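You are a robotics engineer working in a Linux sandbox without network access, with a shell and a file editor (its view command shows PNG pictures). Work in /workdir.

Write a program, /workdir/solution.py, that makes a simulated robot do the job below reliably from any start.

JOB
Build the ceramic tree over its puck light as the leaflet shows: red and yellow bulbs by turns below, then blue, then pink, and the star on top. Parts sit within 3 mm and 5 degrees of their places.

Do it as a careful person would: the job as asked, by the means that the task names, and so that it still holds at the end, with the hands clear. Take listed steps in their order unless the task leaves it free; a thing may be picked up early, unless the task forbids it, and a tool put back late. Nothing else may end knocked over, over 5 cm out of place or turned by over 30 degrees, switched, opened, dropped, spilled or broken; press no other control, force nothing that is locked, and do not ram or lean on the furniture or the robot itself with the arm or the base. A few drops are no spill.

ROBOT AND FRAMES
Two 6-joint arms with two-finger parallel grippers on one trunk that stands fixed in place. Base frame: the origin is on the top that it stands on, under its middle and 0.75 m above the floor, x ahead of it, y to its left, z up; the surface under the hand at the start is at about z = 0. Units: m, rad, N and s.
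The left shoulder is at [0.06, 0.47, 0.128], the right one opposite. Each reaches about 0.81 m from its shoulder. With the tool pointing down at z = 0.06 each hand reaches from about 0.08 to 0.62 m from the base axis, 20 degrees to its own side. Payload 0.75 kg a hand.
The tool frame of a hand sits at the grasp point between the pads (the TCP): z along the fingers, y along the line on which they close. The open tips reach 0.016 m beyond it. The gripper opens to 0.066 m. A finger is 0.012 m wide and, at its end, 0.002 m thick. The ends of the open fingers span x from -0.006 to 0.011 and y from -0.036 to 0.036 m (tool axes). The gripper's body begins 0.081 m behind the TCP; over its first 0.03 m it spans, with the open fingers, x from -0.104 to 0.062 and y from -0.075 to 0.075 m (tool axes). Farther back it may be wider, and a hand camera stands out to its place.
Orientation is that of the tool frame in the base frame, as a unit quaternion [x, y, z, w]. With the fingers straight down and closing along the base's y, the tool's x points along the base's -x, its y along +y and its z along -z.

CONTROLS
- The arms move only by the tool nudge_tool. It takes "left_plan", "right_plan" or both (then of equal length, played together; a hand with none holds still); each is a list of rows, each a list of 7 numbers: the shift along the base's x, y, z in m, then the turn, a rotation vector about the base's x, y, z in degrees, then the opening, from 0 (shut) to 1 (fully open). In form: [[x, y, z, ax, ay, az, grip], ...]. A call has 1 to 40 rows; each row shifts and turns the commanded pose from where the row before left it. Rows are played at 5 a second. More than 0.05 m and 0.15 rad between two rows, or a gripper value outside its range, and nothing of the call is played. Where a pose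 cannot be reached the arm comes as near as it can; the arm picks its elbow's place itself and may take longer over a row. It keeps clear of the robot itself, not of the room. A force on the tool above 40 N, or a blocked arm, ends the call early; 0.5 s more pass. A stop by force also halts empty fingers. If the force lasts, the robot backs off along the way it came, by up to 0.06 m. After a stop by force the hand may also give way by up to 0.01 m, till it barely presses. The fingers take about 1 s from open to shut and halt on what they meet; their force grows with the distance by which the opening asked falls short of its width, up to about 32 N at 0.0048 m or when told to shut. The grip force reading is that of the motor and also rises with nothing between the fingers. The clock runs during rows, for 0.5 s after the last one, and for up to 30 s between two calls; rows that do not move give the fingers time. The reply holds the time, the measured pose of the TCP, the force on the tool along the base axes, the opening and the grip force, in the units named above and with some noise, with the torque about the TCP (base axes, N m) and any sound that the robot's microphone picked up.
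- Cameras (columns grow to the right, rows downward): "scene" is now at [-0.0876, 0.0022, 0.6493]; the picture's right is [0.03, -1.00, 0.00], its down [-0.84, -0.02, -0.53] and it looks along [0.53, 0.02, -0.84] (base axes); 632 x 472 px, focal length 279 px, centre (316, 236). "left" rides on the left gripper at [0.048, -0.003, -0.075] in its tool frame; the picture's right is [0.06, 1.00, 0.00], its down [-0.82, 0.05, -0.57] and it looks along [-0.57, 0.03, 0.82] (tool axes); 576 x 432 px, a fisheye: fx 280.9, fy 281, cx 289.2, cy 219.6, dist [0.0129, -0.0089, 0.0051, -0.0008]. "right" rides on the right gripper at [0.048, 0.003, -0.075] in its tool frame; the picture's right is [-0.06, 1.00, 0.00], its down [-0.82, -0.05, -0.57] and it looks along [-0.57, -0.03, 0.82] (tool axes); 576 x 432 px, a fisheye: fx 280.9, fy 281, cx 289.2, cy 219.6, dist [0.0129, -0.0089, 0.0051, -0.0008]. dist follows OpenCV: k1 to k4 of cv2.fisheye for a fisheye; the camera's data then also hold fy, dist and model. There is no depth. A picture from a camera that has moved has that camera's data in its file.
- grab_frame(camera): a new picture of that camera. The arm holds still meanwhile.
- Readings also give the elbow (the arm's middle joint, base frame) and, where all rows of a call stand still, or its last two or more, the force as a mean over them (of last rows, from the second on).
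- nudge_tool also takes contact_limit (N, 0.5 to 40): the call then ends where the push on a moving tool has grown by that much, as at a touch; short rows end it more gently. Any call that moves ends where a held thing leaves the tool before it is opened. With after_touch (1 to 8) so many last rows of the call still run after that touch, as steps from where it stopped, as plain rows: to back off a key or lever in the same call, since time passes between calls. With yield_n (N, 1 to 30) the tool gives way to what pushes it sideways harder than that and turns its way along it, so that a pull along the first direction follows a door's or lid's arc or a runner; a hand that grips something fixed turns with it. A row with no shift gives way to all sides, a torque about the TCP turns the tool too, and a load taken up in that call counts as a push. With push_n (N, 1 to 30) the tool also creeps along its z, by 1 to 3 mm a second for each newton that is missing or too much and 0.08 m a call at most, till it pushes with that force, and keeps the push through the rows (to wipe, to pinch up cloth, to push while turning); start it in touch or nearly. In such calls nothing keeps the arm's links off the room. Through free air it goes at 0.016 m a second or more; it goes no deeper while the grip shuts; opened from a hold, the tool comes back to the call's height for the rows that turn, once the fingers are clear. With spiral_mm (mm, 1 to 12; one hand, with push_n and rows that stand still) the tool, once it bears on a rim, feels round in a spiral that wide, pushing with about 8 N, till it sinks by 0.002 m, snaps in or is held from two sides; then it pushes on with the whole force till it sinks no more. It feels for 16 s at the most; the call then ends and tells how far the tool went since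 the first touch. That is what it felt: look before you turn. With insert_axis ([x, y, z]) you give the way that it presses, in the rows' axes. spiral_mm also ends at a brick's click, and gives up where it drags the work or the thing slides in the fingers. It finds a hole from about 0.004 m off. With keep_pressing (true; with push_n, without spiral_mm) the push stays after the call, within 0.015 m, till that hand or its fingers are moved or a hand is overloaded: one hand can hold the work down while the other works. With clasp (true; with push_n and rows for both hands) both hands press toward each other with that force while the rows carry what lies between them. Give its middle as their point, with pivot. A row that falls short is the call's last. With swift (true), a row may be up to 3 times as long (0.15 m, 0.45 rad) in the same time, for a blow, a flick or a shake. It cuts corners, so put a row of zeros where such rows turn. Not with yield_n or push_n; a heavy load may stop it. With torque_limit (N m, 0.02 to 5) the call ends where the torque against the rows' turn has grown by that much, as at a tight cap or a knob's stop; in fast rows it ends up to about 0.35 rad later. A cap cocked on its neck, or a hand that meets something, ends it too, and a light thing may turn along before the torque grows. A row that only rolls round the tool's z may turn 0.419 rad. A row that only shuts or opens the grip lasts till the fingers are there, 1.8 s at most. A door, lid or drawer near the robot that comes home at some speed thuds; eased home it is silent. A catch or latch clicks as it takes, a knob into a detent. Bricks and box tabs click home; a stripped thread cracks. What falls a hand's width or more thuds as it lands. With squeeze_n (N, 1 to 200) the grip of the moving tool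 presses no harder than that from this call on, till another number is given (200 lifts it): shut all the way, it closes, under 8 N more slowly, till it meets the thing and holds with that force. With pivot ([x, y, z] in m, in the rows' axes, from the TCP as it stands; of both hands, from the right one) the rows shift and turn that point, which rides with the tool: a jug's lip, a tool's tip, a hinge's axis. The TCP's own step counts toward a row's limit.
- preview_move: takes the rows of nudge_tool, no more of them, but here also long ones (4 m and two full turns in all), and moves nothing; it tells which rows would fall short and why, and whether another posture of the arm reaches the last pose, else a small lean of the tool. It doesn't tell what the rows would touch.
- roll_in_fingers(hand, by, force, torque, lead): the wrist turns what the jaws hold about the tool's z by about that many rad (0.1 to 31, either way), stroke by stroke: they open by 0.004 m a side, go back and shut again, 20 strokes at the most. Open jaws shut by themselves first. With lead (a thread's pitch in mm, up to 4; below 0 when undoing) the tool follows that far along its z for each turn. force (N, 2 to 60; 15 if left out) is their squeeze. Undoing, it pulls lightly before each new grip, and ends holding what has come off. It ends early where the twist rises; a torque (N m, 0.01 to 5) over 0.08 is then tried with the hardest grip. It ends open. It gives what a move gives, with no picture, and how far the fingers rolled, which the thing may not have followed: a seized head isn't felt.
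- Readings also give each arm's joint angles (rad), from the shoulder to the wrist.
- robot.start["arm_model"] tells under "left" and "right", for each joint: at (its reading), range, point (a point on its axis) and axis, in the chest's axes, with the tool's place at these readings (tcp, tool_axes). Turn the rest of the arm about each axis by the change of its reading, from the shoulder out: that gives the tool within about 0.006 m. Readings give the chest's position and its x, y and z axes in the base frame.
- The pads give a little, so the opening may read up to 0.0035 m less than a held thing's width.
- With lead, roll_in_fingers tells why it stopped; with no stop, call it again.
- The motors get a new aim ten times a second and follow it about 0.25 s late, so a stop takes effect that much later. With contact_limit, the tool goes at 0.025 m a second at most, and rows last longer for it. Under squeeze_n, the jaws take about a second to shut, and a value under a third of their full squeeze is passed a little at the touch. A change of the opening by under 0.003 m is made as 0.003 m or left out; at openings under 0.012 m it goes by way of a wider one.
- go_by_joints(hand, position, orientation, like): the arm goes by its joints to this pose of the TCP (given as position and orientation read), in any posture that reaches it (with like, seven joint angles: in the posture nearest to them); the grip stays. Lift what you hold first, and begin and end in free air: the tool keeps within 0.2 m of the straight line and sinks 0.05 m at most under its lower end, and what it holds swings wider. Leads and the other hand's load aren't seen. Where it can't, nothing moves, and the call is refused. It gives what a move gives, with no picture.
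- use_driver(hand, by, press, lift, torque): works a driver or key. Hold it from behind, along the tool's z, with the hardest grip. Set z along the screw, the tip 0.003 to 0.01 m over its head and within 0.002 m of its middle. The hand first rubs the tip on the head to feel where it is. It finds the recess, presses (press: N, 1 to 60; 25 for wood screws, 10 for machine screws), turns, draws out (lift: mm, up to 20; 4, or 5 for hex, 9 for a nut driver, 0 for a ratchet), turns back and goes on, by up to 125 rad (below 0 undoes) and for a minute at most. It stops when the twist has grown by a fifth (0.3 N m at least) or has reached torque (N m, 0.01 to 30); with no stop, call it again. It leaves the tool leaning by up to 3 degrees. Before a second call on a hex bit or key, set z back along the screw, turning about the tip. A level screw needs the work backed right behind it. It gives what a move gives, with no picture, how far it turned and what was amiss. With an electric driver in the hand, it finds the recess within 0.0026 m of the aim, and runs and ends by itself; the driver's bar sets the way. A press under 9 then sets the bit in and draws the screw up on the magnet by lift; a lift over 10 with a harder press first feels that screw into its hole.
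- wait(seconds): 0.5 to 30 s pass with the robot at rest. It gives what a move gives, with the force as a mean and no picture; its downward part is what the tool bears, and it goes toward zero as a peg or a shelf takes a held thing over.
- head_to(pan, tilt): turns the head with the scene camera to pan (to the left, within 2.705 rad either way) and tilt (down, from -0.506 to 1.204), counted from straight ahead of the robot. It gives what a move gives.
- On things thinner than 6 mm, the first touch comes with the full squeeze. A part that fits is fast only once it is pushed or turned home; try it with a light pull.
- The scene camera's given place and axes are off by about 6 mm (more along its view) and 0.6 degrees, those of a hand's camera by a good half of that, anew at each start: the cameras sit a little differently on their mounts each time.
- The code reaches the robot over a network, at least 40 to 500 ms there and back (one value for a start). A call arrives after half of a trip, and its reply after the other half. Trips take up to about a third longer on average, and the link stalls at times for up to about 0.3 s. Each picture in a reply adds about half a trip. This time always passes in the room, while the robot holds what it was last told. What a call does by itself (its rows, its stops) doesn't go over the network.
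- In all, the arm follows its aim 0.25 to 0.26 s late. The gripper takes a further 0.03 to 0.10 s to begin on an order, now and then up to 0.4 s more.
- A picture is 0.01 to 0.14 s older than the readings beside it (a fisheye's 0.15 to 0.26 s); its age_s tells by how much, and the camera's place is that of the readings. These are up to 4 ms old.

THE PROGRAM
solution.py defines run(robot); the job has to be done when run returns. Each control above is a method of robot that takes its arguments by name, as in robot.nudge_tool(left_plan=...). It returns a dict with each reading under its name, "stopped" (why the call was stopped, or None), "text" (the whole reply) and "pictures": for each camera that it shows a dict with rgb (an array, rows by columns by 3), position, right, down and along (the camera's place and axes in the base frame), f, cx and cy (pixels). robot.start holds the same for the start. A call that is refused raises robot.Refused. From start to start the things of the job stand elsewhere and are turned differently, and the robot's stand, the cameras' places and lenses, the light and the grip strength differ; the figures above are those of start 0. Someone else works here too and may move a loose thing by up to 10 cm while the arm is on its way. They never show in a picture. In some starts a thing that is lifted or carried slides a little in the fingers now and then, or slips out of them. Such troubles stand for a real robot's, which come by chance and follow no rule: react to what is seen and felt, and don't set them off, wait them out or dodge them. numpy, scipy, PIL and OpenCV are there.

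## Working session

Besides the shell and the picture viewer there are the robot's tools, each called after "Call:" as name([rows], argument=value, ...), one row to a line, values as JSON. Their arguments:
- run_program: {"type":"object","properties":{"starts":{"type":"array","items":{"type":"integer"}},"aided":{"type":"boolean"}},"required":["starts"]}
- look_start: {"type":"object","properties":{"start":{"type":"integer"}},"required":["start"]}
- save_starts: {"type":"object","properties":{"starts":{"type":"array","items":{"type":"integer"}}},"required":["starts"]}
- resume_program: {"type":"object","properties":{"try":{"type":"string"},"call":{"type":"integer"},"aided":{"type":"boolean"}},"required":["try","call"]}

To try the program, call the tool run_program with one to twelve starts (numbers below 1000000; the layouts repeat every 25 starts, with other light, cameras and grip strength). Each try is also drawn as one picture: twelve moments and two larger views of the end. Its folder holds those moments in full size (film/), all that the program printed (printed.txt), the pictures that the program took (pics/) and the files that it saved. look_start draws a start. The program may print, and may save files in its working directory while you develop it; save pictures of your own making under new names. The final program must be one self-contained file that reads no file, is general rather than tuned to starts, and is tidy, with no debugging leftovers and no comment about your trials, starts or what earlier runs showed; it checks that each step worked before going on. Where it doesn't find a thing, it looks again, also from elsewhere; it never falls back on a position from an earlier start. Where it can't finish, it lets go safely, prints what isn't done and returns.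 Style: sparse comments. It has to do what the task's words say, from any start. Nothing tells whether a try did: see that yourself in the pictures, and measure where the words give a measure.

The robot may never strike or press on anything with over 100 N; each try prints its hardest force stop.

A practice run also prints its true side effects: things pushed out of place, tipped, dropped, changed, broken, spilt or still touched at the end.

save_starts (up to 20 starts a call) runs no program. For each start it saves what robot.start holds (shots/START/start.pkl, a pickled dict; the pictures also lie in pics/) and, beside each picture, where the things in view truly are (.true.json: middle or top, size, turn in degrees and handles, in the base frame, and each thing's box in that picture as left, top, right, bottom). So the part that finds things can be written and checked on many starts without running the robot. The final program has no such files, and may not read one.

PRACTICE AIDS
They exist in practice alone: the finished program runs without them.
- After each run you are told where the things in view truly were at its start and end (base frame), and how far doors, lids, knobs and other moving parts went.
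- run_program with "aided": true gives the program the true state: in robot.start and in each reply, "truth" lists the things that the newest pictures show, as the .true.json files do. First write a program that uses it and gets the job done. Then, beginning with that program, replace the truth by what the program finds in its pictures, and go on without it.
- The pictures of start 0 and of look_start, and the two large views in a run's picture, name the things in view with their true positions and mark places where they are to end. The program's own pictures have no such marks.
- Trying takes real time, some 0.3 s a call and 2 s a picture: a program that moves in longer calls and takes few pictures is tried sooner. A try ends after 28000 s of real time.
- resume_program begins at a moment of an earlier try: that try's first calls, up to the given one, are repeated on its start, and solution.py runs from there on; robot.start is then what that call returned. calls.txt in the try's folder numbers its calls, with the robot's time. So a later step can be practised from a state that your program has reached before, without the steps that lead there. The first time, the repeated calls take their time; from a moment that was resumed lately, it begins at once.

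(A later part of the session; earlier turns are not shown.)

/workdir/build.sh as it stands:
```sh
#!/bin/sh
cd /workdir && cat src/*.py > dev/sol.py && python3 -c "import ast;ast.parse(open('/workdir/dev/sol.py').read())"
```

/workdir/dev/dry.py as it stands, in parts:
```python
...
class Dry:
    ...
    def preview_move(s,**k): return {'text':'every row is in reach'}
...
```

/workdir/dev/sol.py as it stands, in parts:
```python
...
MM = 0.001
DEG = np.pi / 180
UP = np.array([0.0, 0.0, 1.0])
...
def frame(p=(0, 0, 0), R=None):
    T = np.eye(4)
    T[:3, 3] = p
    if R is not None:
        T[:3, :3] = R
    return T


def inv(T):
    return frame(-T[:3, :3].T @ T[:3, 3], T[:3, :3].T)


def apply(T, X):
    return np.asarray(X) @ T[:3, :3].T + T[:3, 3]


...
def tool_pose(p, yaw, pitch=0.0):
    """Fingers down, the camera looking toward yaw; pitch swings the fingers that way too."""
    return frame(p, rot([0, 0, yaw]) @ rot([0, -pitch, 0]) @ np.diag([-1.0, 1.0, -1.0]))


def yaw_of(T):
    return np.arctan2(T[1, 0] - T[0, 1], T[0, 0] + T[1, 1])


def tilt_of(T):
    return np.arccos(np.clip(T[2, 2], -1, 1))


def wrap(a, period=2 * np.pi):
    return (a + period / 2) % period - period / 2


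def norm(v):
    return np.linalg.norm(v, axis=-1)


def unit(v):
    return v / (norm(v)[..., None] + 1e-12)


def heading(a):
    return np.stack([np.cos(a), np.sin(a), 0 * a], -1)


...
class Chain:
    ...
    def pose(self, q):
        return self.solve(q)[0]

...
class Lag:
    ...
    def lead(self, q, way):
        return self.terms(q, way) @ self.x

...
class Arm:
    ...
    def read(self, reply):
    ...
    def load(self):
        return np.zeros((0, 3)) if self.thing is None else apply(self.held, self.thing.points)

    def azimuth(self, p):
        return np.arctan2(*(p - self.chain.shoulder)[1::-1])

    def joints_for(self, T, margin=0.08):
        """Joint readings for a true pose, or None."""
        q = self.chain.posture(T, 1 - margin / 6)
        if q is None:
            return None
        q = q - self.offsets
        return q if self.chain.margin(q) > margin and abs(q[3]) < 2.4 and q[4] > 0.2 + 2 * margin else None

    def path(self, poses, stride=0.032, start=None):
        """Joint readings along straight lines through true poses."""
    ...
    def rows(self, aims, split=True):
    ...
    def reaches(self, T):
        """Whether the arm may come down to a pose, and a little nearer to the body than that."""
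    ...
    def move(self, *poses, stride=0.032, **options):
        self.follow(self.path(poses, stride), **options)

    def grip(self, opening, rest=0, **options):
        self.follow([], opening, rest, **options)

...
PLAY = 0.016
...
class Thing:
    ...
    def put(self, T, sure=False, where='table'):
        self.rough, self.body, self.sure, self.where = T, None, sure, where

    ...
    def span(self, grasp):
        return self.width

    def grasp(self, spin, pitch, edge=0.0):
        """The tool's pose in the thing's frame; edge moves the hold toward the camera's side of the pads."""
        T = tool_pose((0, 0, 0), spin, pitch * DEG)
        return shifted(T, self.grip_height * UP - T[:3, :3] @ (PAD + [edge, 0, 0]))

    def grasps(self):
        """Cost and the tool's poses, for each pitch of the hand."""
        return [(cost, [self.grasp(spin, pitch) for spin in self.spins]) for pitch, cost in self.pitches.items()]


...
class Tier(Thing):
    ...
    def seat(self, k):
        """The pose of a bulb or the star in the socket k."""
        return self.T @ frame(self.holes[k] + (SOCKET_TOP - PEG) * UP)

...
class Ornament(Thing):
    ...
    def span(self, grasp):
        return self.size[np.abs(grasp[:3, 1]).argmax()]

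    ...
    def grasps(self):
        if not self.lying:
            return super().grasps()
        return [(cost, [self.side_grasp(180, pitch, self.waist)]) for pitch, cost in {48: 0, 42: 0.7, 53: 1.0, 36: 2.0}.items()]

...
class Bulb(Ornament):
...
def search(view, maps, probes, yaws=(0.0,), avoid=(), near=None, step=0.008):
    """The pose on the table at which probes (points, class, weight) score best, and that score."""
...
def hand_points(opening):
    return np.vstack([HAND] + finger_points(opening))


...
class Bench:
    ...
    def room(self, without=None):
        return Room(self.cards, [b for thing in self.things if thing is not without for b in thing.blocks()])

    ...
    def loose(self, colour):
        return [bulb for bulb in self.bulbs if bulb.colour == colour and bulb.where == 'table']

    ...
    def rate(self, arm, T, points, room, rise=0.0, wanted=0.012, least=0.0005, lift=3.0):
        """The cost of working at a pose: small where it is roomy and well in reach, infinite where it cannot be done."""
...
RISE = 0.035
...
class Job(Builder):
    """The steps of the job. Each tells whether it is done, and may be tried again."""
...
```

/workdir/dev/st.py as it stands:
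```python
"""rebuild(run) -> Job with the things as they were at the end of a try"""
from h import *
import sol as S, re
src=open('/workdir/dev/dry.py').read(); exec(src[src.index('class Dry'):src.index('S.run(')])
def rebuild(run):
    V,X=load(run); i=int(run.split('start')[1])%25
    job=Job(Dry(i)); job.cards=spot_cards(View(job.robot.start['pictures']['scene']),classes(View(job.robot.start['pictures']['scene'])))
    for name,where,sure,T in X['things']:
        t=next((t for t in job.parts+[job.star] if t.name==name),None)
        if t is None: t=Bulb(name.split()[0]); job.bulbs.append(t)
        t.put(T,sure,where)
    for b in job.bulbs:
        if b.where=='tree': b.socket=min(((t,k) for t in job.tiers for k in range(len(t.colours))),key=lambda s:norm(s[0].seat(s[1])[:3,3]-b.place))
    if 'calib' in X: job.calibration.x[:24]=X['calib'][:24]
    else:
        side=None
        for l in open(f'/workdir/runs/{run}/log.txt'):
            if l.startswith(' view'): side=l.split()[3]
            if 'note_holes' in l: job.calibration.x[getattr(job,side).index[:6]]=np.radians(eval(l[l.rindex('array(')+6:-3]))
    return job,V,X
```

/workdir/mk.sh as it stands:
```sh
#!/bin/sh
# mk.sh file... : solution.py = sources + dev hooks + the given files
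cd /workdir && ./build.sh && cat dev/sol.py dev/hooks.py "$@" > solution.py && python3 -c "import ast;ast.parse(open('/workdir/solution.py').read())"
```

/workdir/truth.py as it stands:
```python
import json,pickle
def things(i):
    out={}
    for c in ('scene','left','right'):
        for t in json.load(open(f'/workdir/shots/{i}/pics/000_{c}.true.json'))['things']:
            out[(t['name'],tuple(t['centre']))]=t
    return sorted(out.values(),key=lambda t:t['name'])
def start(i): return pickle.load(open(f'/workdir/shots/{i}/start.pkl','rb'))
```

```bash
cd /workdir; grep -n "STEP\|plan\|sight\|TROUBLE\|set_down\|note_holes" runs/020_start22/log.txt | tail -90 | cut -c1-220 | uniq -f1 -c | head -60; grep -n "blue" runs/020_start22/log.txt | head; tail -150 runs/020_start22/calls.txt | cut -c1-260 | head -30
```

```text
      1 378:  sight ('medium tier', True, array([416. , 143.8,  -0.4,   0. ,  -0. ,   7. ]), 'moved', array([ 0.1, -0.3, -0. ,  0. , -0. , -0. ]))
      1 401:  note_holes ('medium tier', True, array([307.7, -49.4,  91.8,   0.1,  -0.4, 120. ]), array([-1. ,  0.2, -0.2,  1. ,  3. , -0.1]))
      1 402:  sight ('medium tier', True, array([307.7, -49.4,  91.8,   0.1,  -0.4, 120. ]), 'moved', array([ 0.5, -0.2, -0.8,  0.3, -0.1, -0.1]))
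      1 406:  note_holes ('medium tier', True, array([307.7, -49.8,  91.8,   0.1,  -0.1, 119.8]), array([ 1.9,  0.1,  0.3, -3.4, -1.3, -2.7]))
      1 407:  sight ('medium tier', True, array([307.7, -49.8,  91.8,   0.1,  -0.1, 119.8]), 'moved', array([ 0. , -0.3, -0. , -0.2,  0.2, -0.2]))
      1 410:  note_holes ('medium tier', True, array([307.5, -49.9,  91.7,   0.1,  -0.1, 119.8]), array([ 2. ,  0.1,  0.3, -3.4, -1.3, -2.7]))
      1 411:  sight ('medium tier', True, array([307.5, -49.9,  91.7,   0.1,  -0.1, 119.8]), 'moved', array([-0.2, -0.2, -0.1, -0. , -0. ,  0. ]))
      1 414:  note_holes ('medium tier', True, array([307.6, -49.9,  91.7,   0.2,  -0.1, 119.8]), array([ 2. ,  0.1,  0.3, -3.4, -1.3, -2.7]))
      1 415:  sight ('medium tier', True, array([307.6, -49.9,  91.7,   0.2,  -0.1, 119.8]), 'moved', array([ 0.1,  0. , -0. ,  0.1,  0. ,  0. ]))
      1 416:STEP fit_bulbs [] 416.9
      1 417:STEP fit_bulb ['medium tier'] 416.9
      5 418:  plan ('blue bulb', inf, None, None)
      1 423:  plan ('blue bulb', np.float64(1.0), 'right', 0)
      1 424:  plan ('blue bulb', np.float64(0.52), 'right', 0)
      1 425:  plan ('blue bulb', np.float64(0.54), 'right', 0)
      1 426:  plan ('blue bulb', np.float64(0.52), 'right', 0)
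      1 427:  plan ('blue bulb', inf, None, None)
      1 428:  plan ('blue bulb', np.float64(1.0), 'right', 0)
      1 433:  sight ('blue bulb', np.True_, array([194.6, -64.6,  -0. ,   0. ,   0. ,   0. ]), 'moved', array([-1.7, -0.7,  0. ,  0. ,  0. ,  0. ]))
      1 456:STEP fit_bulb ['medium tier'] 466.4
      4 457:  plan ('blue bulb', inf, None, None)
      1 461:  plan ('blue bulb', np.float64(0.2), 'right', 0)
      1 462:  plan ('blue bulb', np.float64(0.21), 'right', 0)
      1 463:  plan ('blue bulb', np.float64(0.2), 'right', 0)
      1 464:  plan ('blue bulb', inf, None, None)
      1 465:  plan ('blue bulb', np.float64(0.2), 'right', 0)
      1 470:  sight ('blue bulb', np.True_, array([ 103.2, -173.2,   -0. ,    0. ,    0. ,    0. ]), 'moved', array([-0.4,  0.3,  0. ,  0. ,  0. ,  0. ]))
      1 493:STEP fit_bulb ['medium tier'] 504.7
      3 494:  plan ('blue bulb', inf, None, None)
      1 497:  plan ('blue bulb', np.float64(0.2), 'right', 0)
      1 498:  plan ('blue bulb', np.float64(0.19), 'right', 0)
      1 499:  plan ('blue bulb', inf, None, None)
      1 500:  plan ('blue bulb', np.float64(0.2), 'right', 0)
      1 505:  sight ('blue bulb', np.True_, array([ 265.4, -326.5,    7.5,    0. ,    0. ,    0. ]), 'moved', array([-0.7,  0.5, -0. ,  0. ,  0. ,  0. ]))
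      1 526:STEP fit_bulb ['medium tier'] 541.8
      2 527:  plan ('blue bulb', inf, None, None)
      1 529:  plan ('blue bulb', np.float64(0.11), 'right', 0)
      1 530:  plan ('blue bulb', inf, None, None)
      1 531:  plan ('blue bulb', np.float64(0.11), 'right', 0)
      1 536:  sight ('blue bulb', np.True_, array([ 442.2, -307.6,   -0. ,    0. ,    0. ,    0. ]), 'moved', array([-0.4,  0.4,  0. ,  0. ,  0. ,  0. ]))
      1 557:STEP fit_bulb ['medium tier'] 580.1
      3 558:  plan ('blue bulb', inf, None, None)
      1 561:TROUBLE no grasp of the blue bulb lets it be put in place
      1 562:STEP fit_bulb ['medium tier'] 580.1
      3 563:  plan ('blue bulb', inf, None, None)
      1 566:TROUBLE no grasp of the blue bulb lets it be put in place
      1 567:STEP fit_bulb ['medium tier'] 580.1
      3 568:  plan ('blue bulb', inf, None, None)
      1 571:TROUBLE no grasp of the blue bulb lets it be put in place
      1 572:STEP fit_bulb ['medium tier'] 580.1
      3 573:  plan ('blue bulb', inf, None, None)
      1 576:TROUBLE no grasp of the blue bulb lets it be put in place
      1 577:STEP fit_bulb ['medium tier'] 580.1
      3 578:  plan ('blue bulb', inf, None, None)
      1 581:TROUBLE no grasp of the blue bulb lets it be put in place
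      1 582:STEP fit_bulb ['medium tier'] 580.1
      3 583:  plan ('blue bulb', inf, None, None)
      1 586:TROUBLE no grasp of the blue bulb lets it be put in place
      1 587:STEP fit_bulb ['medium tier'] 580.1
      3 588:  plan ('blue bulb', inf, None, None)
73:  sight ('blue bulb', True, array([ 442.6, -308.1,   -0. ,    0. ,    0. ,    0. ]), 'moved', array([-4.6,  4.6, -0. ,  0. ,  0. ,  0. ]))
76:  sight ('blue bulb', True, array([ 113.9, -367.8,   -0. ,    0. ,    0. ,    0. ]), 'moved', array([-2.4,  3.4, -0. ,  0. ,  0. ,  0. ]))
82:  sight ('blue bulb', True, array([ 103.6, -173.5,   -0. ,    0. ,    0. ,    0. ]), 'moved', array([-4.7,  3.9, -0. ,  0. ,  0. ,  0. ]))
418:  plan ('blue bulb', inf, None, None)
419:  plan ('blue bulb', inf, None, None)
420:  plan ('blue bulb', inf, None, None)
421:  plan ('blue bulb', inf, None, None)
422:  plan ('blue bulb', inf, None, None)
423:  plan ('blue bulb', np.float64(1.0), 'right', 0)
424:  plan ('blue bulb', np.float64(0.52), 'right', 0)
552 541.8 s nudge_tool
553 541.9 s grab_frame
554 542.1 s preview_move
555 542.2 s preview_move
556 542.3 s preview_move
557 542.4 s preview_move
558 542.5 s preview_move
559 542.6 s preview_move
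560 542.7 s preview_move
561 542.8 s preview_move
562 542.8 s preview_move
563 543.0 s preview_move
564 543.1 s preview_move
565 543.1 s preview_move
566 543.3 s preview_move
567 543.3 s preview_move
568 543.4 s preview_move
569 543.5 s preview_move
570 543.6 s preview_move
571 543.7 s preview_move
572 543.8 s preview_move
573 543.9 s preview_move
574 544.0 s preview_move
575 544.1 s preview_move
576 544.2 s preview_move
577 544.3 s preview_move
578 544.4 s preview_move
579 544.5 s preview_move
580 544.6 s preview_move
581 544.6 s preview_move
```

```bash
cd /workdir; ls dev/*.py | tr '\n' ' '; ls runs | tr '\n' ' '; cat runs/019_start0/printed.txt | cut -c1-250 | head -40; ls -t dev/exp*.py | head -3
```

```text
dev/ba1.py dev/ba2.py dev/cal1.py dev/cal2.py dev/cal3.py dev/cam.py dev/dbg_travel.py dev/dry.py dev/dry2.py dev/ed.py dev/exp1.py dev/exp2.py dev/exp3.py dev/exp5.py dev/exp6.py dev/exp7.py dev/fing.py dev/full.py dev/h.py dev/hooks.py dev/kin.py dev/lib0.py dev/m1.py dev/shape.py dev/shape2.py dev/shape3.py dev/sol.py dev/st.py dev/t1.py dev/t10.py dev/t11.py dev/t12.py dev/t13.py dev/t2.py dev/t20.py dev/t21.py dev/t3.py dev/t30.py dev/t31.py dev/t32.py dev/t33.py dev/t34.py dev/t35.py dev/t36.py dev/t37.py dev/t38.py dev/t39.py dev/t4.py dev/t40.py dev/t41.py dev/t42.py dev/t43.py dev/t44.py dev/t45.py dev/t5.py dev/t6.py dev/t7.py dev/t8.py dev/t9.py dev/vv.py dev/z1.py 002_start1 004_start0 005_start0 006_start0 006_start5 007_start1 007_start11 007_start15 007_start22 007_start24 007_start6 008_start0 009_start0 009_start13 009_start3 010_start0 010_start1 010_start2 011_start0 012_start0 012_start1 012_start2 012_start4 013_start24 014_start24 015_start22 016_start19 016_start2 016_start21 016_start22 016_start4 016_start7 017_start0 018_start0 019_start0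 020_start10 020_start21 020_start22 020_start3 020_start5 020_start6 020_start8 020_start9 w 0.028 az 64 h 20 turns -30..40
-12  141  137  130  123  119  125  130  133
-20  134  128  120  116  113  116  122  127
-28  127  123  119  115  112  110  114  121
-36  125  121  117  114  111  109  112  116
-45  123  119  116  112  109  108  111  114
-55  122  118  115  112  108  107  110  113
w 0.028 az 64 h 16 turns -30..40
-12  141  137  130  124  120  125  130  133
-20  135  128  121  116  112  116  122  127
-28  127  122  118  114  110  109  114  121
-36  124  120  116  112  108  107  109  115
-45  122  118  114  110  107 <105  108  111
-55  119  115  111  107 <105 <105 <105  109
w 0.028 az 64 h 25 turns -30..40
-12  139  134  127  121  117  124  130  133
-20  132  125  120  117  115  115  122  127
-28  125  123  120  117  114  112  116  120
-36  125  122  119  116  113  112  115  118
-45  124  122  119  115  112  111  114  118
-55  124  121  119  115  113  112  115  117
w 0.028 az 49 h 20 turns -30..40
-12  141  139  133  128  125  130  135  141
-20  138  131  126  123  120  124  127  133
-28  132  128  125  121  119  122  125  129
-36  130  127  124  120  118  120  125  127
-45  129  126  122  119  117  119  122  127
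-55  128  124  121  118  115  118  122  124
w 0.028 az 32 h 20 turns -30..40
-12  141  135  129  126  131  136  141  141
-20  132  127  122  120  124  128  134  141
-28  129  125  122  119  123  126  130  133
-36  128  123  120  118  121  125  128  132
-45  126  122  119  117  119  123  127  130
-55  125  121  118  115  119  122  125  128
w 0.02 az 64 h 20 turns -30..40
-12  139  135  129  123  119  122  127  130
-20  132  126  120  115  113  114  119  124
-28  124  120  117  115  112  110  113  117
-36  121  119  116  113  110  109  112  115
dev/exp7.py
dev/exp6.py
dev/exp5.py
```

```bash
cd /workdir; cat dev/exp7.py; sed -n 41,80p runs/019_start0/printed.txt | cut -c1-250; cd dev; cat > t46.py <<'E'
from st import *
job,V,X=rebuild('020_start22'); arm=job.right; print(np.degrees(arm.offsets))
b=job.loose('blue')[0]; tier=job.tiers[1]; room=job.room(b); print(b.place, norm((b.place-arm.chain.shoulder)[:2]), np.degrees(arm.azimuth(b.place)))
for cost,poses in b.grasps():
    pts=hand_points(b.span(poses[0])+PLAY); out=[]
    for g in poses:
        T=b.T@g
        if job.rate(arm,T,pts,room,RISE)<np.inf:
            q=arm.joints_for(T); R=arm.chain.pose(q+arm.lag.lead(q,np.zeros(6))); R0=arm.chain.pose(q); c=apply(R@inv(g),0.02*UP); c0=apply(R0@inv(g),0.02*UP)
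            out.append('%d:%.0f/%.0f,z%.0f'%(np.degrees(wrap(yaw_of(T@np.diag([-1,1,-1,1]))-arm.azimuth(b.place))),norm((c0-arm.chain.shoulder)[:2])*1000,norm((c-arm.chain.shoulder)[:2])*1000,c[2]*1000))
    print(cost,round(180-np.degrees(tilt_of(poses[0]))),out)
E
python3 t46.py
```

```text
def run(robot):
    job = Job(robot); arm = job.right; b = Bulb('blue'); sh = arm.chain.shoulder * [1, 1, 0]
    arm.move(tool_pose(sh + 0.2 * heading(1.0) + 0.15 * UP, 1.0, -0.2))
    def limit(az, turn, pitch, height):
        b.grip_height = height * MM
        g = b.grasp((az + turn) * DEG, pitch)
        radii = np.arange(140, 104, -1)
        qs = [arm.joints_for(frame(sh + r * MM * heading(az * DEG)) @ g, 0.02) for r in radii]
        n = next((k for k, q in enumerate(qs) if q is None), len(qs))
        if not n: return '  - '
        qs = [arm.q + (qs[0] - arm.q) * 0.5] + qs[:n]
        text = robot.preview_move(right_plan=arm.rows([q + arm.aim - arm.q for q in qs], False))['text']
        m = re.search(r'short: row (\d+)', text)
        return ' %3d' % (142 - int(m.group(1)) + 1) if m else '<%3d' % radii[n - 1]
    for w in (0.028, 0.020):
        arm.grip(w, rest=2)
        for az in (64, 49, 32) if w > 0.025 else (64,):
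            for height in (20, 16, 25) if az == 64 and w > 0.025 else (20,):
                print('w', w, 'az', az, 'h', height, 'turns -30..40')
                for pitch in (-12, -20, -28, -36, -45, -55):
                    print(pitch, ' '.join(limit(az, turn, pitch, height) for turn in range(-30, 41, 10)))
    print(robot.preview_move(right_plan=[[-0.06, -0.08, -0.12, 0, 0, 0, 0.3]])['text'])
-45  120  117  115  112  109  108  109  113
-55  118  116  113  110  108  106  109  111
right hand would fall short: row 1 (row 1: the arm would meet the robot's body; short by 0.04 m and 0.0 rad; no clear posture reaches the last pose from here)
[ 2.   0.1  0.3 -3.4 -1.3 -2.7]
[ 0.114 -0.368 -0.   ] 0.11545974542344062 62.184670914920325
0 0 []
0.4 10 []
1.0 20 ['135:119/121,z18', '-134:110/112,z16']
1.4 15 ['-26:116/119,z18', '-8:115/117,z17', '9:113/116,z17', '27:111/114,z16']
2.0 28 ['135:120/122,z19', '153:118/120,z18', '-134:109/111,z16']
3.0 35 ['135:121/123,z19', '153:119/121,z19', '-134:108/110,z16']
3.0 28 ['-44:120/123,z19', '-26:118/120,z18', '-8:116/118,z18', '9:113/115,z17', '27:111/113,z16', '45:109/111,z16']
5.0 45 ['117:124/126,z20', '135:122/124,z20', '-116:106/108,z16']
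5 20 ['-54:120/123,z19', '-46:119/122,z19', '-38:119/121,z19', '-30:118/120,z18', '-22:117/119,z18', '-14:116/118,z18', '-6:115/117,z18', '1:114/116,z17', '9:113/116,z17', '17:112/115,z17', '25:111/114,z16', '33:110/113,z16', '41:110/112,z16', '49:109/111,z16']
6 32 ['-54:122/124,z20', '-46:121/124,z19', '-38:120/123,z19', '-30:119/121,z19', '-22:118/120,z19', '-14:117/119,z18', '-6:116/118,z18', '1:114/117,z18', '9:113/115,z17', '17:112/114,z17', '25:111/113,z17', '33:110/112,z16', '41:109/111,z16', '49:108/110,z16', '57:107/109,z15']
8 32 ['-54:123/125,z20', '-46:122/124,z19', '-38:121/123,z19', '-30:120/122,z19', '-22:118/121,z19', '-14:117/119,z18', '-6:116/118,z18', '1:115/117,z18', '9:113/115,z18', '17:112/114,z17', '25:111/113,z17', '33:110/112,z17', '41:108/111,z16', '49:107/110,z16']
```

```bash
cd /workdir; cat > dev/exp8.py <<'E'

def run(robot):
    V, X = pickle.load(open('/workdir/runs/020_start22/views.pkl', 'rb'))
    st = pickle.load(open('/workdir/shots/22/start.pkl', 'rb'))
    now = dict(robot.start); print([k for k in now if 'pict' not in k][:40])
    for k in st: robot.start.setdefault(k, st[k])
    robot.start['pictures'] = st['pictures']
    job = Job(robot); arm = job.right; b = Bulb('blue'); sh = arm.chain.shoulder * [1, 1, 0]
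    job.calibration.x[arm.index[:6]] = np.radians([2., 0.1, 0.3, -3.4, -1.3, -2.7])
    m = [m for m in X['moves'] if m['side'] == 'right' and m['time'] < 542][-1]; arm.aim = m['aim']; print(arm.q - m['q'], arm.width)
    b.put(frame([0.1139, -0.3678, 0]), True)
    _p = robot.preview_move
    def pv(**k):
        r = _p(**k); pv.text = r['text']; return r
    robot.preview_move = pv
    for pitch, edge in ((-32, 3), (-32, 7)):
        for turn in (-6, 9, 25):
            T = b.T @ b.grasp(arm.azimuth(b.place) + turn * DEG, pitch, edge * MM)
            print(pitch, edge, turn, arm.reaches(T), pv.text[:330])
    arm.move(tool_pose(sh + 0.22 * heading(1.0) + 0.25 * UP, 1.0, -0.2))
    arm.move(tool_pose(sh + 0.2 * heading(1.0) + 0.15 * UP, 1.0, -0.2))
    def limit(az, turn, pitch, height, edge=0):
        b.grip_height = height * MM
        g = b.grasp((az + turn) * DEG, pitch, edge * MM)
        radii = np.arange(140, 104, -1)
        qs = [arm.joints_for(frame(sh + r * MM * heading(az * DEG)) @ g, 0.02) for r in radii]
        n = next((k for k, q in enumerate(qs) if q is None), len(qs))
        if not n: return '  - '
        qs = [arm.q + (qs[0] - arm.q) * 0.5] + qs[:n]
        text = robot.preview_move(right_plan=arm.rows([q + arm.aim - arm.q for q in qs], False))['text']
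        m = re.search(r'short: row (\d+)', text)
        return ' %3d' % (142 - int(m.group(1)) + 1) if m else '<%3d' % radii[n - 1]
    print('lead', (arm.chain.pose(arm.aim) - arm.chain.pose(arm.q))[:3, 3] * 1000)
    for height in (20, 16):
        print('h', height, 'turns -30..40')
        for pitch in (-12, -20, -28, -36, -45, -55, -65):
            print(pitch, ' '.join(limit(62, turn, pitch, height) for turn in range(-30, 41, 10)))
E
./mk.sh dev/exp8.py
```

```text
(no output)
```

Call:
resume_program(try="020_start22", call=552)

```text
start 22: the program ran to its end; ended at 561 s after 121 calls; force stops 0; side effects: none; picture: runs/021_start22/film.png
truly, at the start (base frame, m): puck light middle [0.169, 0.089, 0.018], turned 126.0 degrees; large tree tier middle [0.221, 0.244, 0.038], turned 79.0 degrees; red peg bulb middle [0.069, -0.276, 0.019], turned 5.0 degrees; yellow peg bulb middle [0.265, -0.369, 0.026], turned -90.0 degrees; red peg bulb middle [0.133, -0.065, 0.019], turned -10.0 degrees; yellow peg bulb middle [0.412, -0.179, 0.019], turned 50.0 degrees; red peg bulb middle [0.265, -0.243, 0.026], turned -90.0 degrees; yellow peg bulb middle [0.375, -0.145, 0.019], turned 4.0 degrees; medium tree tier middle [0.427, 0.142, 0.034], turned -84.0 degrees; blue peg bulb middle [0.105, -0.172, 0.019], turned -93.0 degrees; blue peg bulb middle [0.265, -0.327, 0.026], turned -90.0 degrees; blue peg bulb middle [0.442, -0.311, 0.019], turned 112.0 degrees; blue peg bulb middle [0.199, -0.064, 0.019], turned 149.0 degrees; blue peg bulb middle [0.112, -0.365, 0.019], turned -71.0 degrees; small tree tier middle [0.457, -0.064, 0.034], turned 162.0 degrees; pink peg bulb middle [0.36, -0.285, 0.019], turned 139.0 degrees
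truly, at the end (base frame, m): puck light middle [0.311, -0.05, 0.054], turned 90.0 degrees; large tree tier middle [0.31, -0.051, 0.074], turned 90.0 degrees; red peg bulb middle [0.271, 0.018, 0.059], turned -143.0 degrees; red peg bulb middle [0.271, -0.119, 0.059], turned -35.0 degrees; yellow peg bulb middle [0.35, -0.12, 0.059], turned 134.0 degrees; red peg bulb middle [0.39, -0.05, 0.059], turned 33.0 degrees; yellow peg bulb middle [0.35, 0.019, 0.059], turned -39.0 degrees; medium tree tier middle [0.316, -0.053, 0.126], turned -114.0 degrees; blue peg bulb middle [0.283, -0.002, 0.115], turned -63.0 degrees; blue peg bulb middle [0.362, -0.075, 0.115], turned 13.0 degrees; blue peg bulb middle [0.442, -0.311, 0.019], turned 112.0 degrees; blue peg bulb middle [0.349, -0.01, 0.115], turned -20.0 degrees; blue peg bulb middle [0.112, -0.365, 0.019], turned -71.0 degrees; small tree tier middle [0.457, -0.064, 0.034], turned 162.0 degrees; pink peg bulb middle [0.36, -0.285, 0.019], turned 139.0 degrees; pink peg bulb middle [0.223, -0.285, 0.026], turned -90.0 degrees
['stopped', 'text', 'time', 'left_position', 'left_orientation', 'left_wrist_force', 'left_wrist_torque', 'left_gripper_width', 'left_gripper_force', 'left_joint angles', 'left_elbow', 'right_position', 'right_orientation', 'right_wrist_force', 'right_wrist_torque', 'right_gripper_width', 'right_gripper_force', 'right_joint angles', 'right_elbow', "right joints allow a turn about the tool's z of", 'chest position', 'chest axes', 'head pan, tilt', 'arm_model']
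[-0.  0. -0. -0. -0.  0.] 0.0235
-32 3 -6 False right hand would fall short: row 6, 7, 8 (row 6: the arm would meet the robot's body; short by 0.028 m and 0.0 rad; no clear posture reaches the last pose from here)
-32 3 9 False right hand would fall short: row 6, 7, 8 (row 6: the arm would meet the robot's body; short by 0.029 m and 0.0 rad; no clear posture reaches the last pose from here)
-32 3 25 False right hand would fall short: row 6, 7, 8 (row 6: the arm would meet the robot's body; short by 0.029 m and 0.0 rad; another posture of the arm reaches the last pose)
-32 7 -6 False right hand would fall short: row 6, 7, 8 (row 6: the arm would meet the robot's body; short by 0.028 m and 0.0 rad; no clear posture reaches the last pose from here; it does with the tool turned by [-0.14, -0.175, 0.14] rad about the base axes)
-32 7 9 False right hand would fall short: row 6, 7, 8 (row 6: the arm would meet the robot's body; short by 0.029 m and 0.0 rad; another posture of the arm reaches the last pose)
-32 7 25 False right hand would fall short: row 6, 7, 8 (row 6: the arm would meet the robot's body; short by 0.029 m and 0.0 rad; another posture of the arm reaches the last pose)
lead [-1.9  2.3 -6.2]
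h 20 turns -30..40
-12  141  140  135  130  125  122  128  133
-20  136  131  126  122  120  119  121  127
-28  128  124  123  121  120  118  119  123
-36  123  122  122  120  119  118  118  122
-45  121  121  120  120  118  117  117  122
-55  120  120  120  120  119  117  117  121
-65  121  121  121  121  120  119  118  122
h 16 turns -30..40
-12  141  141  136  131  126  123  128  133
-20  137  133  128  122  120  118  121  127
-28  129  124  123  121  119  117  117  121
-36  123  122  121  119  117  116  116  120
-45  121  120  119  118  116  115  115  119
-55  119  119  118  116  115  114  114  118
-65  118  117  116  115  114  113  112  117
```

```bash
cd /workdir; python3 - <<'E'
s=open('dev/exp8.py').read()
a=s.index("    for pitch, edge in"); b=s.index("    arm.move(tool_pose(sh + 0.22")
s=s[:a]+s[b:]
s=s.replace("def limit(az, turn, pitch, height, edge=0):","def limit(az, turn, pitch, height, edge=0, up=0):").replace("frame(sh + r * MM * heading(az * DEG))","frame(sh + r * MM * heading(az * DEG) + up * MM * UP)")
s=s.replace("np.arange(140, 104, -1)","np.arange(136, 99, -1)").replace("142 - int","138 - int")
s=s[:s.index("    for height in (20, 16)")]+'''    for w in (0.028, 0.020):
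      arm.grip(w, rest=2)
      for az, turn, pitch, edge in ((62, 15, -32, 0), (62, 15, -32, 7), (62, 15, -50, 7), (62, 15, -20, 7), (62, 5, -32, 7), (62, 25, -32, 7), (45, 15, -32, 7), (30, 10, -32, 7), (0, 0, -32, 7), (80, 0, -32, 7)):
        print(w, az, turn, pitch, edge, ' '.join(limit(az, turn, pitch, 20, edge, up) for up in (-4, 0, 5, 10, 20, 30, 40, 50, 60, 80)))
'''
open('dev/exp8.py','w').write(s)
E
./mk.sh dev/exp8.py
```

```text
(no output)
```

Call:
resume_program(try="020_start22", call=552)

```text
start 22: the program ran to its end; ended at 574 s after 205 calls; force stops 0; side effects: none; picture: runs/022_start22/film.png
truly, at the start (base frame, m): puck light middle [0.169, 0.089, 0.018], turned 126.0 degrees; large tree tier middle [0.221, 0.244, 0.038], turned 79.0 degrees; red peg bulb middle [0.069, -0.276, 0.019], turned 5.0 degrees; yellow peg bulb middle [0.265, -0.369, 0.026], turned -90.0 degrees; red peg bulb middle [0.133, -0.065, 0.019], turned -10.0 degrees; yellow peg bulb middle [0.412, -0.179, 0.019], turned 50.0 degrees; red peg bulb middle [0.265, -0.243, 0.026], turned -90.0 degrees; yellow peg bulb middle [0.375, -0.145, 0.019], turned 4.0 degrees; medium tree tier middle [0.427, 0.142, 0.034], turned -84.0 degrees; blue peg bulb middle [0.105, -0.172, 0.019], turned -93.0 degrees; blue peg bulb middle [0.265, -0.327, 0.026], turned -90.0 degrees; blue peg bulb middle [0.442, -0.311, 0.019], turned 112.0 degrees; blue peg bulb middle [0.199, -0.064, 0.019], turned 149.0 degrees; blue peg bulb middle [0.112, -0.365, 0.019], turned -71.0 degrees; small tree tier middle [0.457, -0.064, 0.034], turned 162.0 degrees; pink peg bulb middle [0.36, -0.285, 0.019], turned 139.0 degrees
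truly, at the end (base frame, m): large tree tier middle [0.31, -0.051, 0.074], turned 90.0 degrees; red peg bulb middle [0.271, 0.018, 0.059], turned -143.0 degrees; red peg bulb middle [0.271, -0.119, 0.059], turned -35.0 degrees; yellow peg bulb middle [0.35, -0.12, 0.059], turned 134.0 degrees; red peg bulb middle [0.39, -0.05, 0.059], turned 33.0 degrees; yellow peg bulb middle [0.35, 0.019, 0.059], turned -39.0 degrees; medium tree tier middle [0.316, -0.053, 0.126], turned -114.0 degrees; blue peg bulb middle [0.283, -0.002, 0.115], turned -63.0 degrees; blue peg bulb middle [0.362, -0.075, 0.115], turned 13.0 degrees; blue peg bulb middle [0.442, -0.311, 0.019], turned 112.0 degrees; blue peg bulb middle [0.349, -0.01, 0.115], turned -20.0 degrees; blue peg bulb middle [0.112, -0.365, 0.019], turned -71.0 degrees; small tree tier middle [0.457, -0.064, 0.034], turned 162.0 degrees; pink peg bulb middle [0.223, -0.285, 0.026], turned -90.0 degrees; pink peg bulb middle [0.265, -0.285, 0.026], turned -90.0 degrees; tree star middle [0.307, -0.369, 0.035], turned -90.0 degrees
['stopped', 'text', 'time', 'left_position', 'left_orientation', 'left_wrist_force', 'left_wrist_torque', 'left_gripper_width', 'left_gripper_force', 'left_joint angles', 'left_elbow', 'right_position', 'right_orientation', 'right_wrist_force', 'right_wrist_torque', 'right_gripper_width', 'right_gripper_force', 'right_joint angles', 'right_elbow', "right joints allow a turn about the tool's z of", 'chest position', 'chest axes', 'head pan, tilt', 'arm_model']
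[-0.  0. -0. -0. -0.  0.] 0.0235
lead [-1.5  2.2 -6.5]
0.028 62 15 -32 0  116  119  120  122  122  122  121  121  120 <100
0.028 62 15 -32 7  109  111  113  115  116  116  116  116  116 <100
0.028 62 15 -50 7  105  109  112  117  118  118  117  117  117 <100
0.028 62 15 -20 7  111  112  113  113  115  115  114  114  114 <100
0.028 62 5 -32 7  112  113  114  116  118  118  117  117  117 <100
0.028 62 25 -32 7  107  109  111  113  115  115  115  114  114 <100
0.028 45 15 -32 7  113  115  117  119  121  120  120  120  120 <100
0.028 30 10 -32 7  114  116  118  120  121  121  121  121  121 <100
0.028 0 0 -32 7  109  110  111  112  113  113  113  113  112 <100
0.028 80 0 -32 7  104  106  108  110  111  111  111  111  111 <100
0.02 62 15 -32 0  116  118  120  122  121  121  121  121  118 <100
0.02 62 15 -32 7  109  111  112  114  116  116  115  115  115 <100
0.02 62 15 -50 7  105  108  112  117  117  117  117  117  116 <100
0.02 62 15 -20 7  111  112  113  113  114  114  114  114  114 <100
0.02 62 5 -32 7  111  112  113  115  116  116  116  116  116 <100
0.02 62 25 -32 7  108  109  111  114  115  115  115  114  114 <100
0.02 45 15 -32 7  113  115  117  120  121  121  120  120  120 <100
0.02 30 10 -32 7  115  116  118  121  121  121  121  121  121 <100
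0.02 0 0 -32 7  107  108  109  110  111  111  111  111  111 <100
0.02 80 0 -32 7  104  106  108  110  111  111  111  111  111 <100
```

```bash
cd /workdir/dev; cat > t47.py <<'E'
from h import *
import glob,os,sys
R=[];Y=[]
ring={'red':0,'yellow':0,'blue':1,'pink':2}; rad=[79.6,56.7,36.8]; ns=[6,5,3]; names=['large tree tier','medium tree tier','small tree tier']
for run in sorted(glob.glob('/workdir/runs/%s_*'%sys.argv[1])):
    V,X=load(os.path.basename(run))
    big=[t['centre'] for v in V for t in v.truth or [] if t['name']==names[0] and abs(t['centre'][2]-0.074)<0.002]
    if not big: continue
    c=np.mean(big,0)
    for n,v in enumerate(V):
        if getattr(v,'seen',None) is None or 'bulb' not in v.thing: continue
        T=v.tool@v.held2; mid=apply(T,0.01825*UP); k=ring[v.thing.split()[0]]
        tb=[t for t in v.truth if t['name']==v.thing.replace(' bulb',' peg bulb')]; tt=[t for t in v.truth if t['name']==names[k]]
        if not tb or not tt: continue
        tb=min(tb,key=lambda t:norm(t['centre']-mid))
        if norm(tb['centre']-mid)>0.02 or tb['tilt']>30: continue
        S=c[:2]+np.array([heading(np.radians(tt[0]['yaw']+90)+j*2*np.pi/ns[k])[:2] for j in range(ns[k])])*rad[k]*MM
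        s=S[norm(S-v.seen[:2,3]).argmin()]
        e=(mid[:2]-v.seen[:2,3])-(np.array(tb['centre'][:2])-s)
        zs=[0.059,0.115,0.163][k]; ez=(mid[2]-v.seen[2,3]-0.01825)-(tb['centre'][2]-zs)
        ax=unit(v.tool[:2,0]); e2=(v.seat[:2,3]-v.seen[:2,3])
        R.append([e@ax*1000,e@[-ax[1],ax[0]]*1000,ez*1000,tb['tilt'],np.degrees(tilt_of(T)),k,180-np.degrees(tilt_of(v.tool)),int(run.split('start')[1]),n,(e-e2)@ax*1000,(e-e2)@[-ax[1],ax[0]]*1000])
R=np.array(R); np.set_printoptions(precision=2)
print(len(R),'mean',R[:,:5].mean(0),'sd',R[:,:5].std(0)); print('model seat: mean',R[:,9:].mean(0),R[:,9:].std(0))
for k in range(3): m=R[:,5]==k; print('tier',k,m.sum(),R[m,:3].mean(0),R[m,:3].std(0))
for s in np.unique(R[:,7]): m=R[:,7]==s; print('start',s,m.sum(),R[m,:5].mean(0),R[m,:3].std(0))
for lo,hi in ((0,5),(5,15),(15,30),(30,60)): m=(R[:,6]>=lo)&(R[:,6]<hi); print('pitch',lo,m.sum(),R[m,:5].mean(0),R[m,:3].std(0))
print(R[norm(R[:,:2])>2])
E
python3 t47.py 020
```

```text
99 mean [-0.05 -0.64  0.67  0.32  0.96] sd [2.74 3.69 0.83 0.6  0.67]
model seat: mean [-0.01 -0.6 ] [2.73 3.74]
tier 0 46 [-0.43 -0.74  0.33] [3.11 5.11 0.44]
tier 1 36 [ 0.23 -0.68  0.68] [1.64 1.66 0.79]
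tier 2 17 [ 0.37 -0.28  1.55] [3.33 1.57 1.01]
start 3.0 13 [0.47 0.05 0.75 0.38 0.62] [0.7  0.77 0.52]
start 5.0 15 [-0.06 -1.58  0.76  0.33  0.93] [3.59 2.29 1.15]
start 6.0 16 [-0.43  0.25  0.84  0.56  1.3 ] [1.6  1.06 0.96]
start 8.0 15 [ 0.5  -0.27  0.5   0.2   0.91] [0.5  0.72 0.65]
start 9.0 13 [-1.1  -0.59  0.8   0.38  1.25] [2.92 2.59 0.48]
start 10.0 14 [ 0.62 -0.04  0.72  0.29  0.92] [0.55 0.53 0.93]
start 21.0 3 [-2.94 -8.72  0.27  0.    0.61] [10.33 17.35  0.34]
start 22.0 10 [ 0.33 -0.55  0.26  0.1   0.72] [0.71 0.7  0.67]
pitch 0 79 [-0.11 -0.32  0.54  0.19  0.98] [2.39 3.41 0.68]
pitch 5 12 [ 0.24 -1.49  0.89  0.67  0.44] [3.49 1.54 1.14]
pitch 15 1 [ 0.36 -0.88  0.5   0.    0.42] [0. 0. 0.]
pitch 30 7 [ 0.07 -2.77  1.69  1.29  1.6 ] [4.49 7.07 1.  ]
[[ -3.12 -22.07  -0.21   0.     0.38   0.     0.55  21.    39.    -3.1  -21.84]
 [  9.8  -19.88   0.43   0.     1.07   0.    54.2   21.    44.    10.69 -19.11]
 [-15.5   15.77   0.59   0.     0.38   0.     0.26  21.    47.   -15.99  15.72]
 [ -1.15   2.84   0.04   0.     0.67   0.     0.45   5.    36.    -1.28   3.39]
 [ -2.    -2.44   0.85   0.     0.2    0.    10.13   5.    39.    -2.12  -1.8 ]
 [  4.01  -0.31   0.32   1.     0.69   0.     0.53   5.    42.     4.28  -1.31]
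 [ -3.39   1.35   0.53   0.     1.49   0.     0.19   5.    45.    -2.28   1.32]
 [ -1.63  -2.83   0.52   0.     2.37   0.     0.15   5.    48.    -0.58  -2.39]
 [  2.35  -3.41  -0.39   1.     1.43   0.     0.66   5.    51.     2.69  -2.28]
 [ -2.71  -2.05  -0.59   0.     0.78   1.     0.37   5.    65.    -2.61  -1.66]
 [ -1.27  -3.94   0.55   0.     0.38   1.     9.94   5.    68.    -0.84  -3.92]
 [ -0.44  -4.82   1.03   0.     0.3    1.    10.03   5.    69.    -1.82  -5.03]
 [ -4.28  -1.39   0.44   0.     0.38   1.    10.35   5.    72.    -4.28  -0.33]
 [ -3.56   2.05  -0.41   0.     1.14   1.     0.28   5.    75.    -3.18   3.58]
 [  2.07  -3.31   0.3    0.     0.98   1.     0.75   5.    78.     1.84  -4.36]
 [  6.55  -0.85   3.31   0.     0.38   2.    10.02   5.    93.     5.59  -0.09]
 [  7.52  -0.18   3.38   3.     1.14   2.     9.9    5.    94.     5.53   0.21]
 [ -2.9   -4.44   1.52   0.     1.62   2.     0.33   5.   100.    -2.15  -3.76]
 [  0.79  -1.9    0.83   0.     0.67   1.     0.13   6.    67.     0.21  -2.48]
 [  0.77   2.05   0.43   0.     1.59   1.     0.18   6.    70.     1.03   2.08]
 [ -2.84  -1.18   1.4    1.     2.47   2.    41.88   6.   106.    -2.13  -0.6 ]
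 [ -3.01   0.77   2.14   2.     3.28   2.    44.64   6.   107.    -2.38   0.9 ]
 [ -3.08   1.53   2.63   2.     0.15   2.    48.05   6.   108.    -1.85   2.01]
 [ -3.13   0.69   3.12   2.     1.82   2.    48.31   6.   109.    -1.76   1.08]
 [ -0.09   2.1    0.74   0.     2.35   2.     0.58   6.   115.     1.06   2.03]
 [ -2.09   4.69   0.32   0.     0.64   0.     0.16   9.    33.    -2.24   5.08]
 [ -4.41  -2.52   0.21   1.     0.76   0.     9.63   9.    36.    -4.01  -2.49]
 [ -3.91   1.83   0.94   1.     0.8    0.     0.72   9.    39.    -4.77   2.61]
 [ -0.3   -2.98   0.49   0.     2.29   0.     0.27   9.    42.     1.61  -3.38]
 [ -2.83  -2.03   0.54   0.     1.58   0.     0.32   9.    45.    -3.2   -3.55]
 [ -2.43   0.96   0.45   0.     0.58   0.     0.21   9.    48.    -4.65   1.5 ]
 [  2.91  -1.77   1.89   1.     1.92   1.    41.73   9.    67.     3.69  -1.85]
 [  1.89   3.49   1.36   0.     0.97   1.     0.33   9.    70.     1.85   5.22]
 [ -3.38   0.79   1.51   1.     0.62   1.     0.41   9.    73.    -3.71   0.26]
 [  0.24  -3.86   0.48   0.     0.99   1.     0.37   9.    76.     1.81  -5.18]
 [ -2.74  -2.45   0.6    1.     1.39   1.     0.17   9.    79.    -2.02  -2.49]
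 [  5.77  -0.95   0.78   0.     2.89   2.     0.27   9.    92.     5.74  -0.71]
 [ -2.97  -2.91   0.79   0.     0.87   2.     0.45   9.    98.    -2.59  -2.15]]
```

```bash
cd /workdir/dev; sed -i 's/    c=np.mean(big,0)/    big=np.array(big); c=big[norm(big-np.median(big,0))<0.003].mean(0)/' t47.py; python3 t47.py 020
```

```text
99 mean [ 0.27 -0.08  0.67  0.32  0.96] sd [1.06 0.81 0.83 0.6  0.67]
model seat: mean [ 0.31 -0.04] [0.91 1.04]
tier 0 46 [0.14 0.02 0.33] [0.63 0.69 0.44]
tier 1 36 [ 0.54 -0.27  0.68] [0.66 0.8  0.79]
tier 2 17 [0.03 0.05 1.55] [2.07 1.01 1.01]
start 3.0 13 [0.47 0.05 0.75 0.38 0.62] [0.7  0.77 0.52]
start 5.0 15 [ 0.41 -0.3   0.76  0.33  0.93] [1.39 0.83 1.15]
start 6.0 16 [-0.43  0.25  0.84  0.56  1.3 ] [1.6  1.06 0.96]
start 8.0 15 [ 0.5  -0.27  0.5   0.2   0.91] [0.5  0.72 0.65]
start 9.0 13 [0.14 0.16 0.8  0.38 1.25] [0.86 0.63 0.48]
start 10.0 14 [ 0.62 -0.04  0.72  0.29  0.92] [0.55 0.53 0.93]
start 21.0 3 [-0.1   0.01  0.27  0.    0.61] [0.5  0.12 0.34]
start 22.0 10 [ 0.33 -0.55  0.26  0.1   0.72] [0.71 0.7  0.67]
pitch 0 79 [ 0.42 -0.05  0.54  0.19  0.98] [0.66 0.8  0.68]
pitch 5 12 [ 0.46 -0.52  0.89  0.67  0.44] [1.6  0.53 1.14]
pitch 15 1 [ 0.36 -0.88  0.5   0.    0.42] [0. 0. 0.]
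pitch 30 7 [-1.79  0.46  1.69  1.29  1.6 ] [1.45 0.83 1.  ]
[[  3.13  -1.25   3.31   0.     0.38   2.    10.02   5.    93.     2.16  -0.49]
 [  4.1   -0.58   3.38   3.     1.14   2.     9.9    5.    94.     2.11  -0.19]
 [  0.79  -1.9    0.83   0.     0.67   1.     0.13   6.    67.     0.21  -2.48]
 [  0.77   2.05   0.43   0.     1.59   1.     0.18   6.    70.     1.03   2.08]
 [ -2.84  -1.18   1.4    1.     2.47   2.    41.88   6.   106.    -2.13  -0.6 ]
 [ -3.01   0.77   2.14   2.     3.28   2.    44.64   6.   107.    -2.38   0.9 ]
 [ -3.08   1.53   2.63   2.     0.15   2.    48.05   6.   108.    -1.85   2.01]
 [ -3.13   0.69   3.12   2.     1.82   2.    48.31   6.   109.    -1.76   1.08]
 [ -0.09   2.1    0.74   0.     2.35   2.     0.58   6.   115.     1.06   2.03]
 [  2.12   0.01   0.78   0.     2.89   2.     0.27   9.    92.     2.1    0.25]]
```

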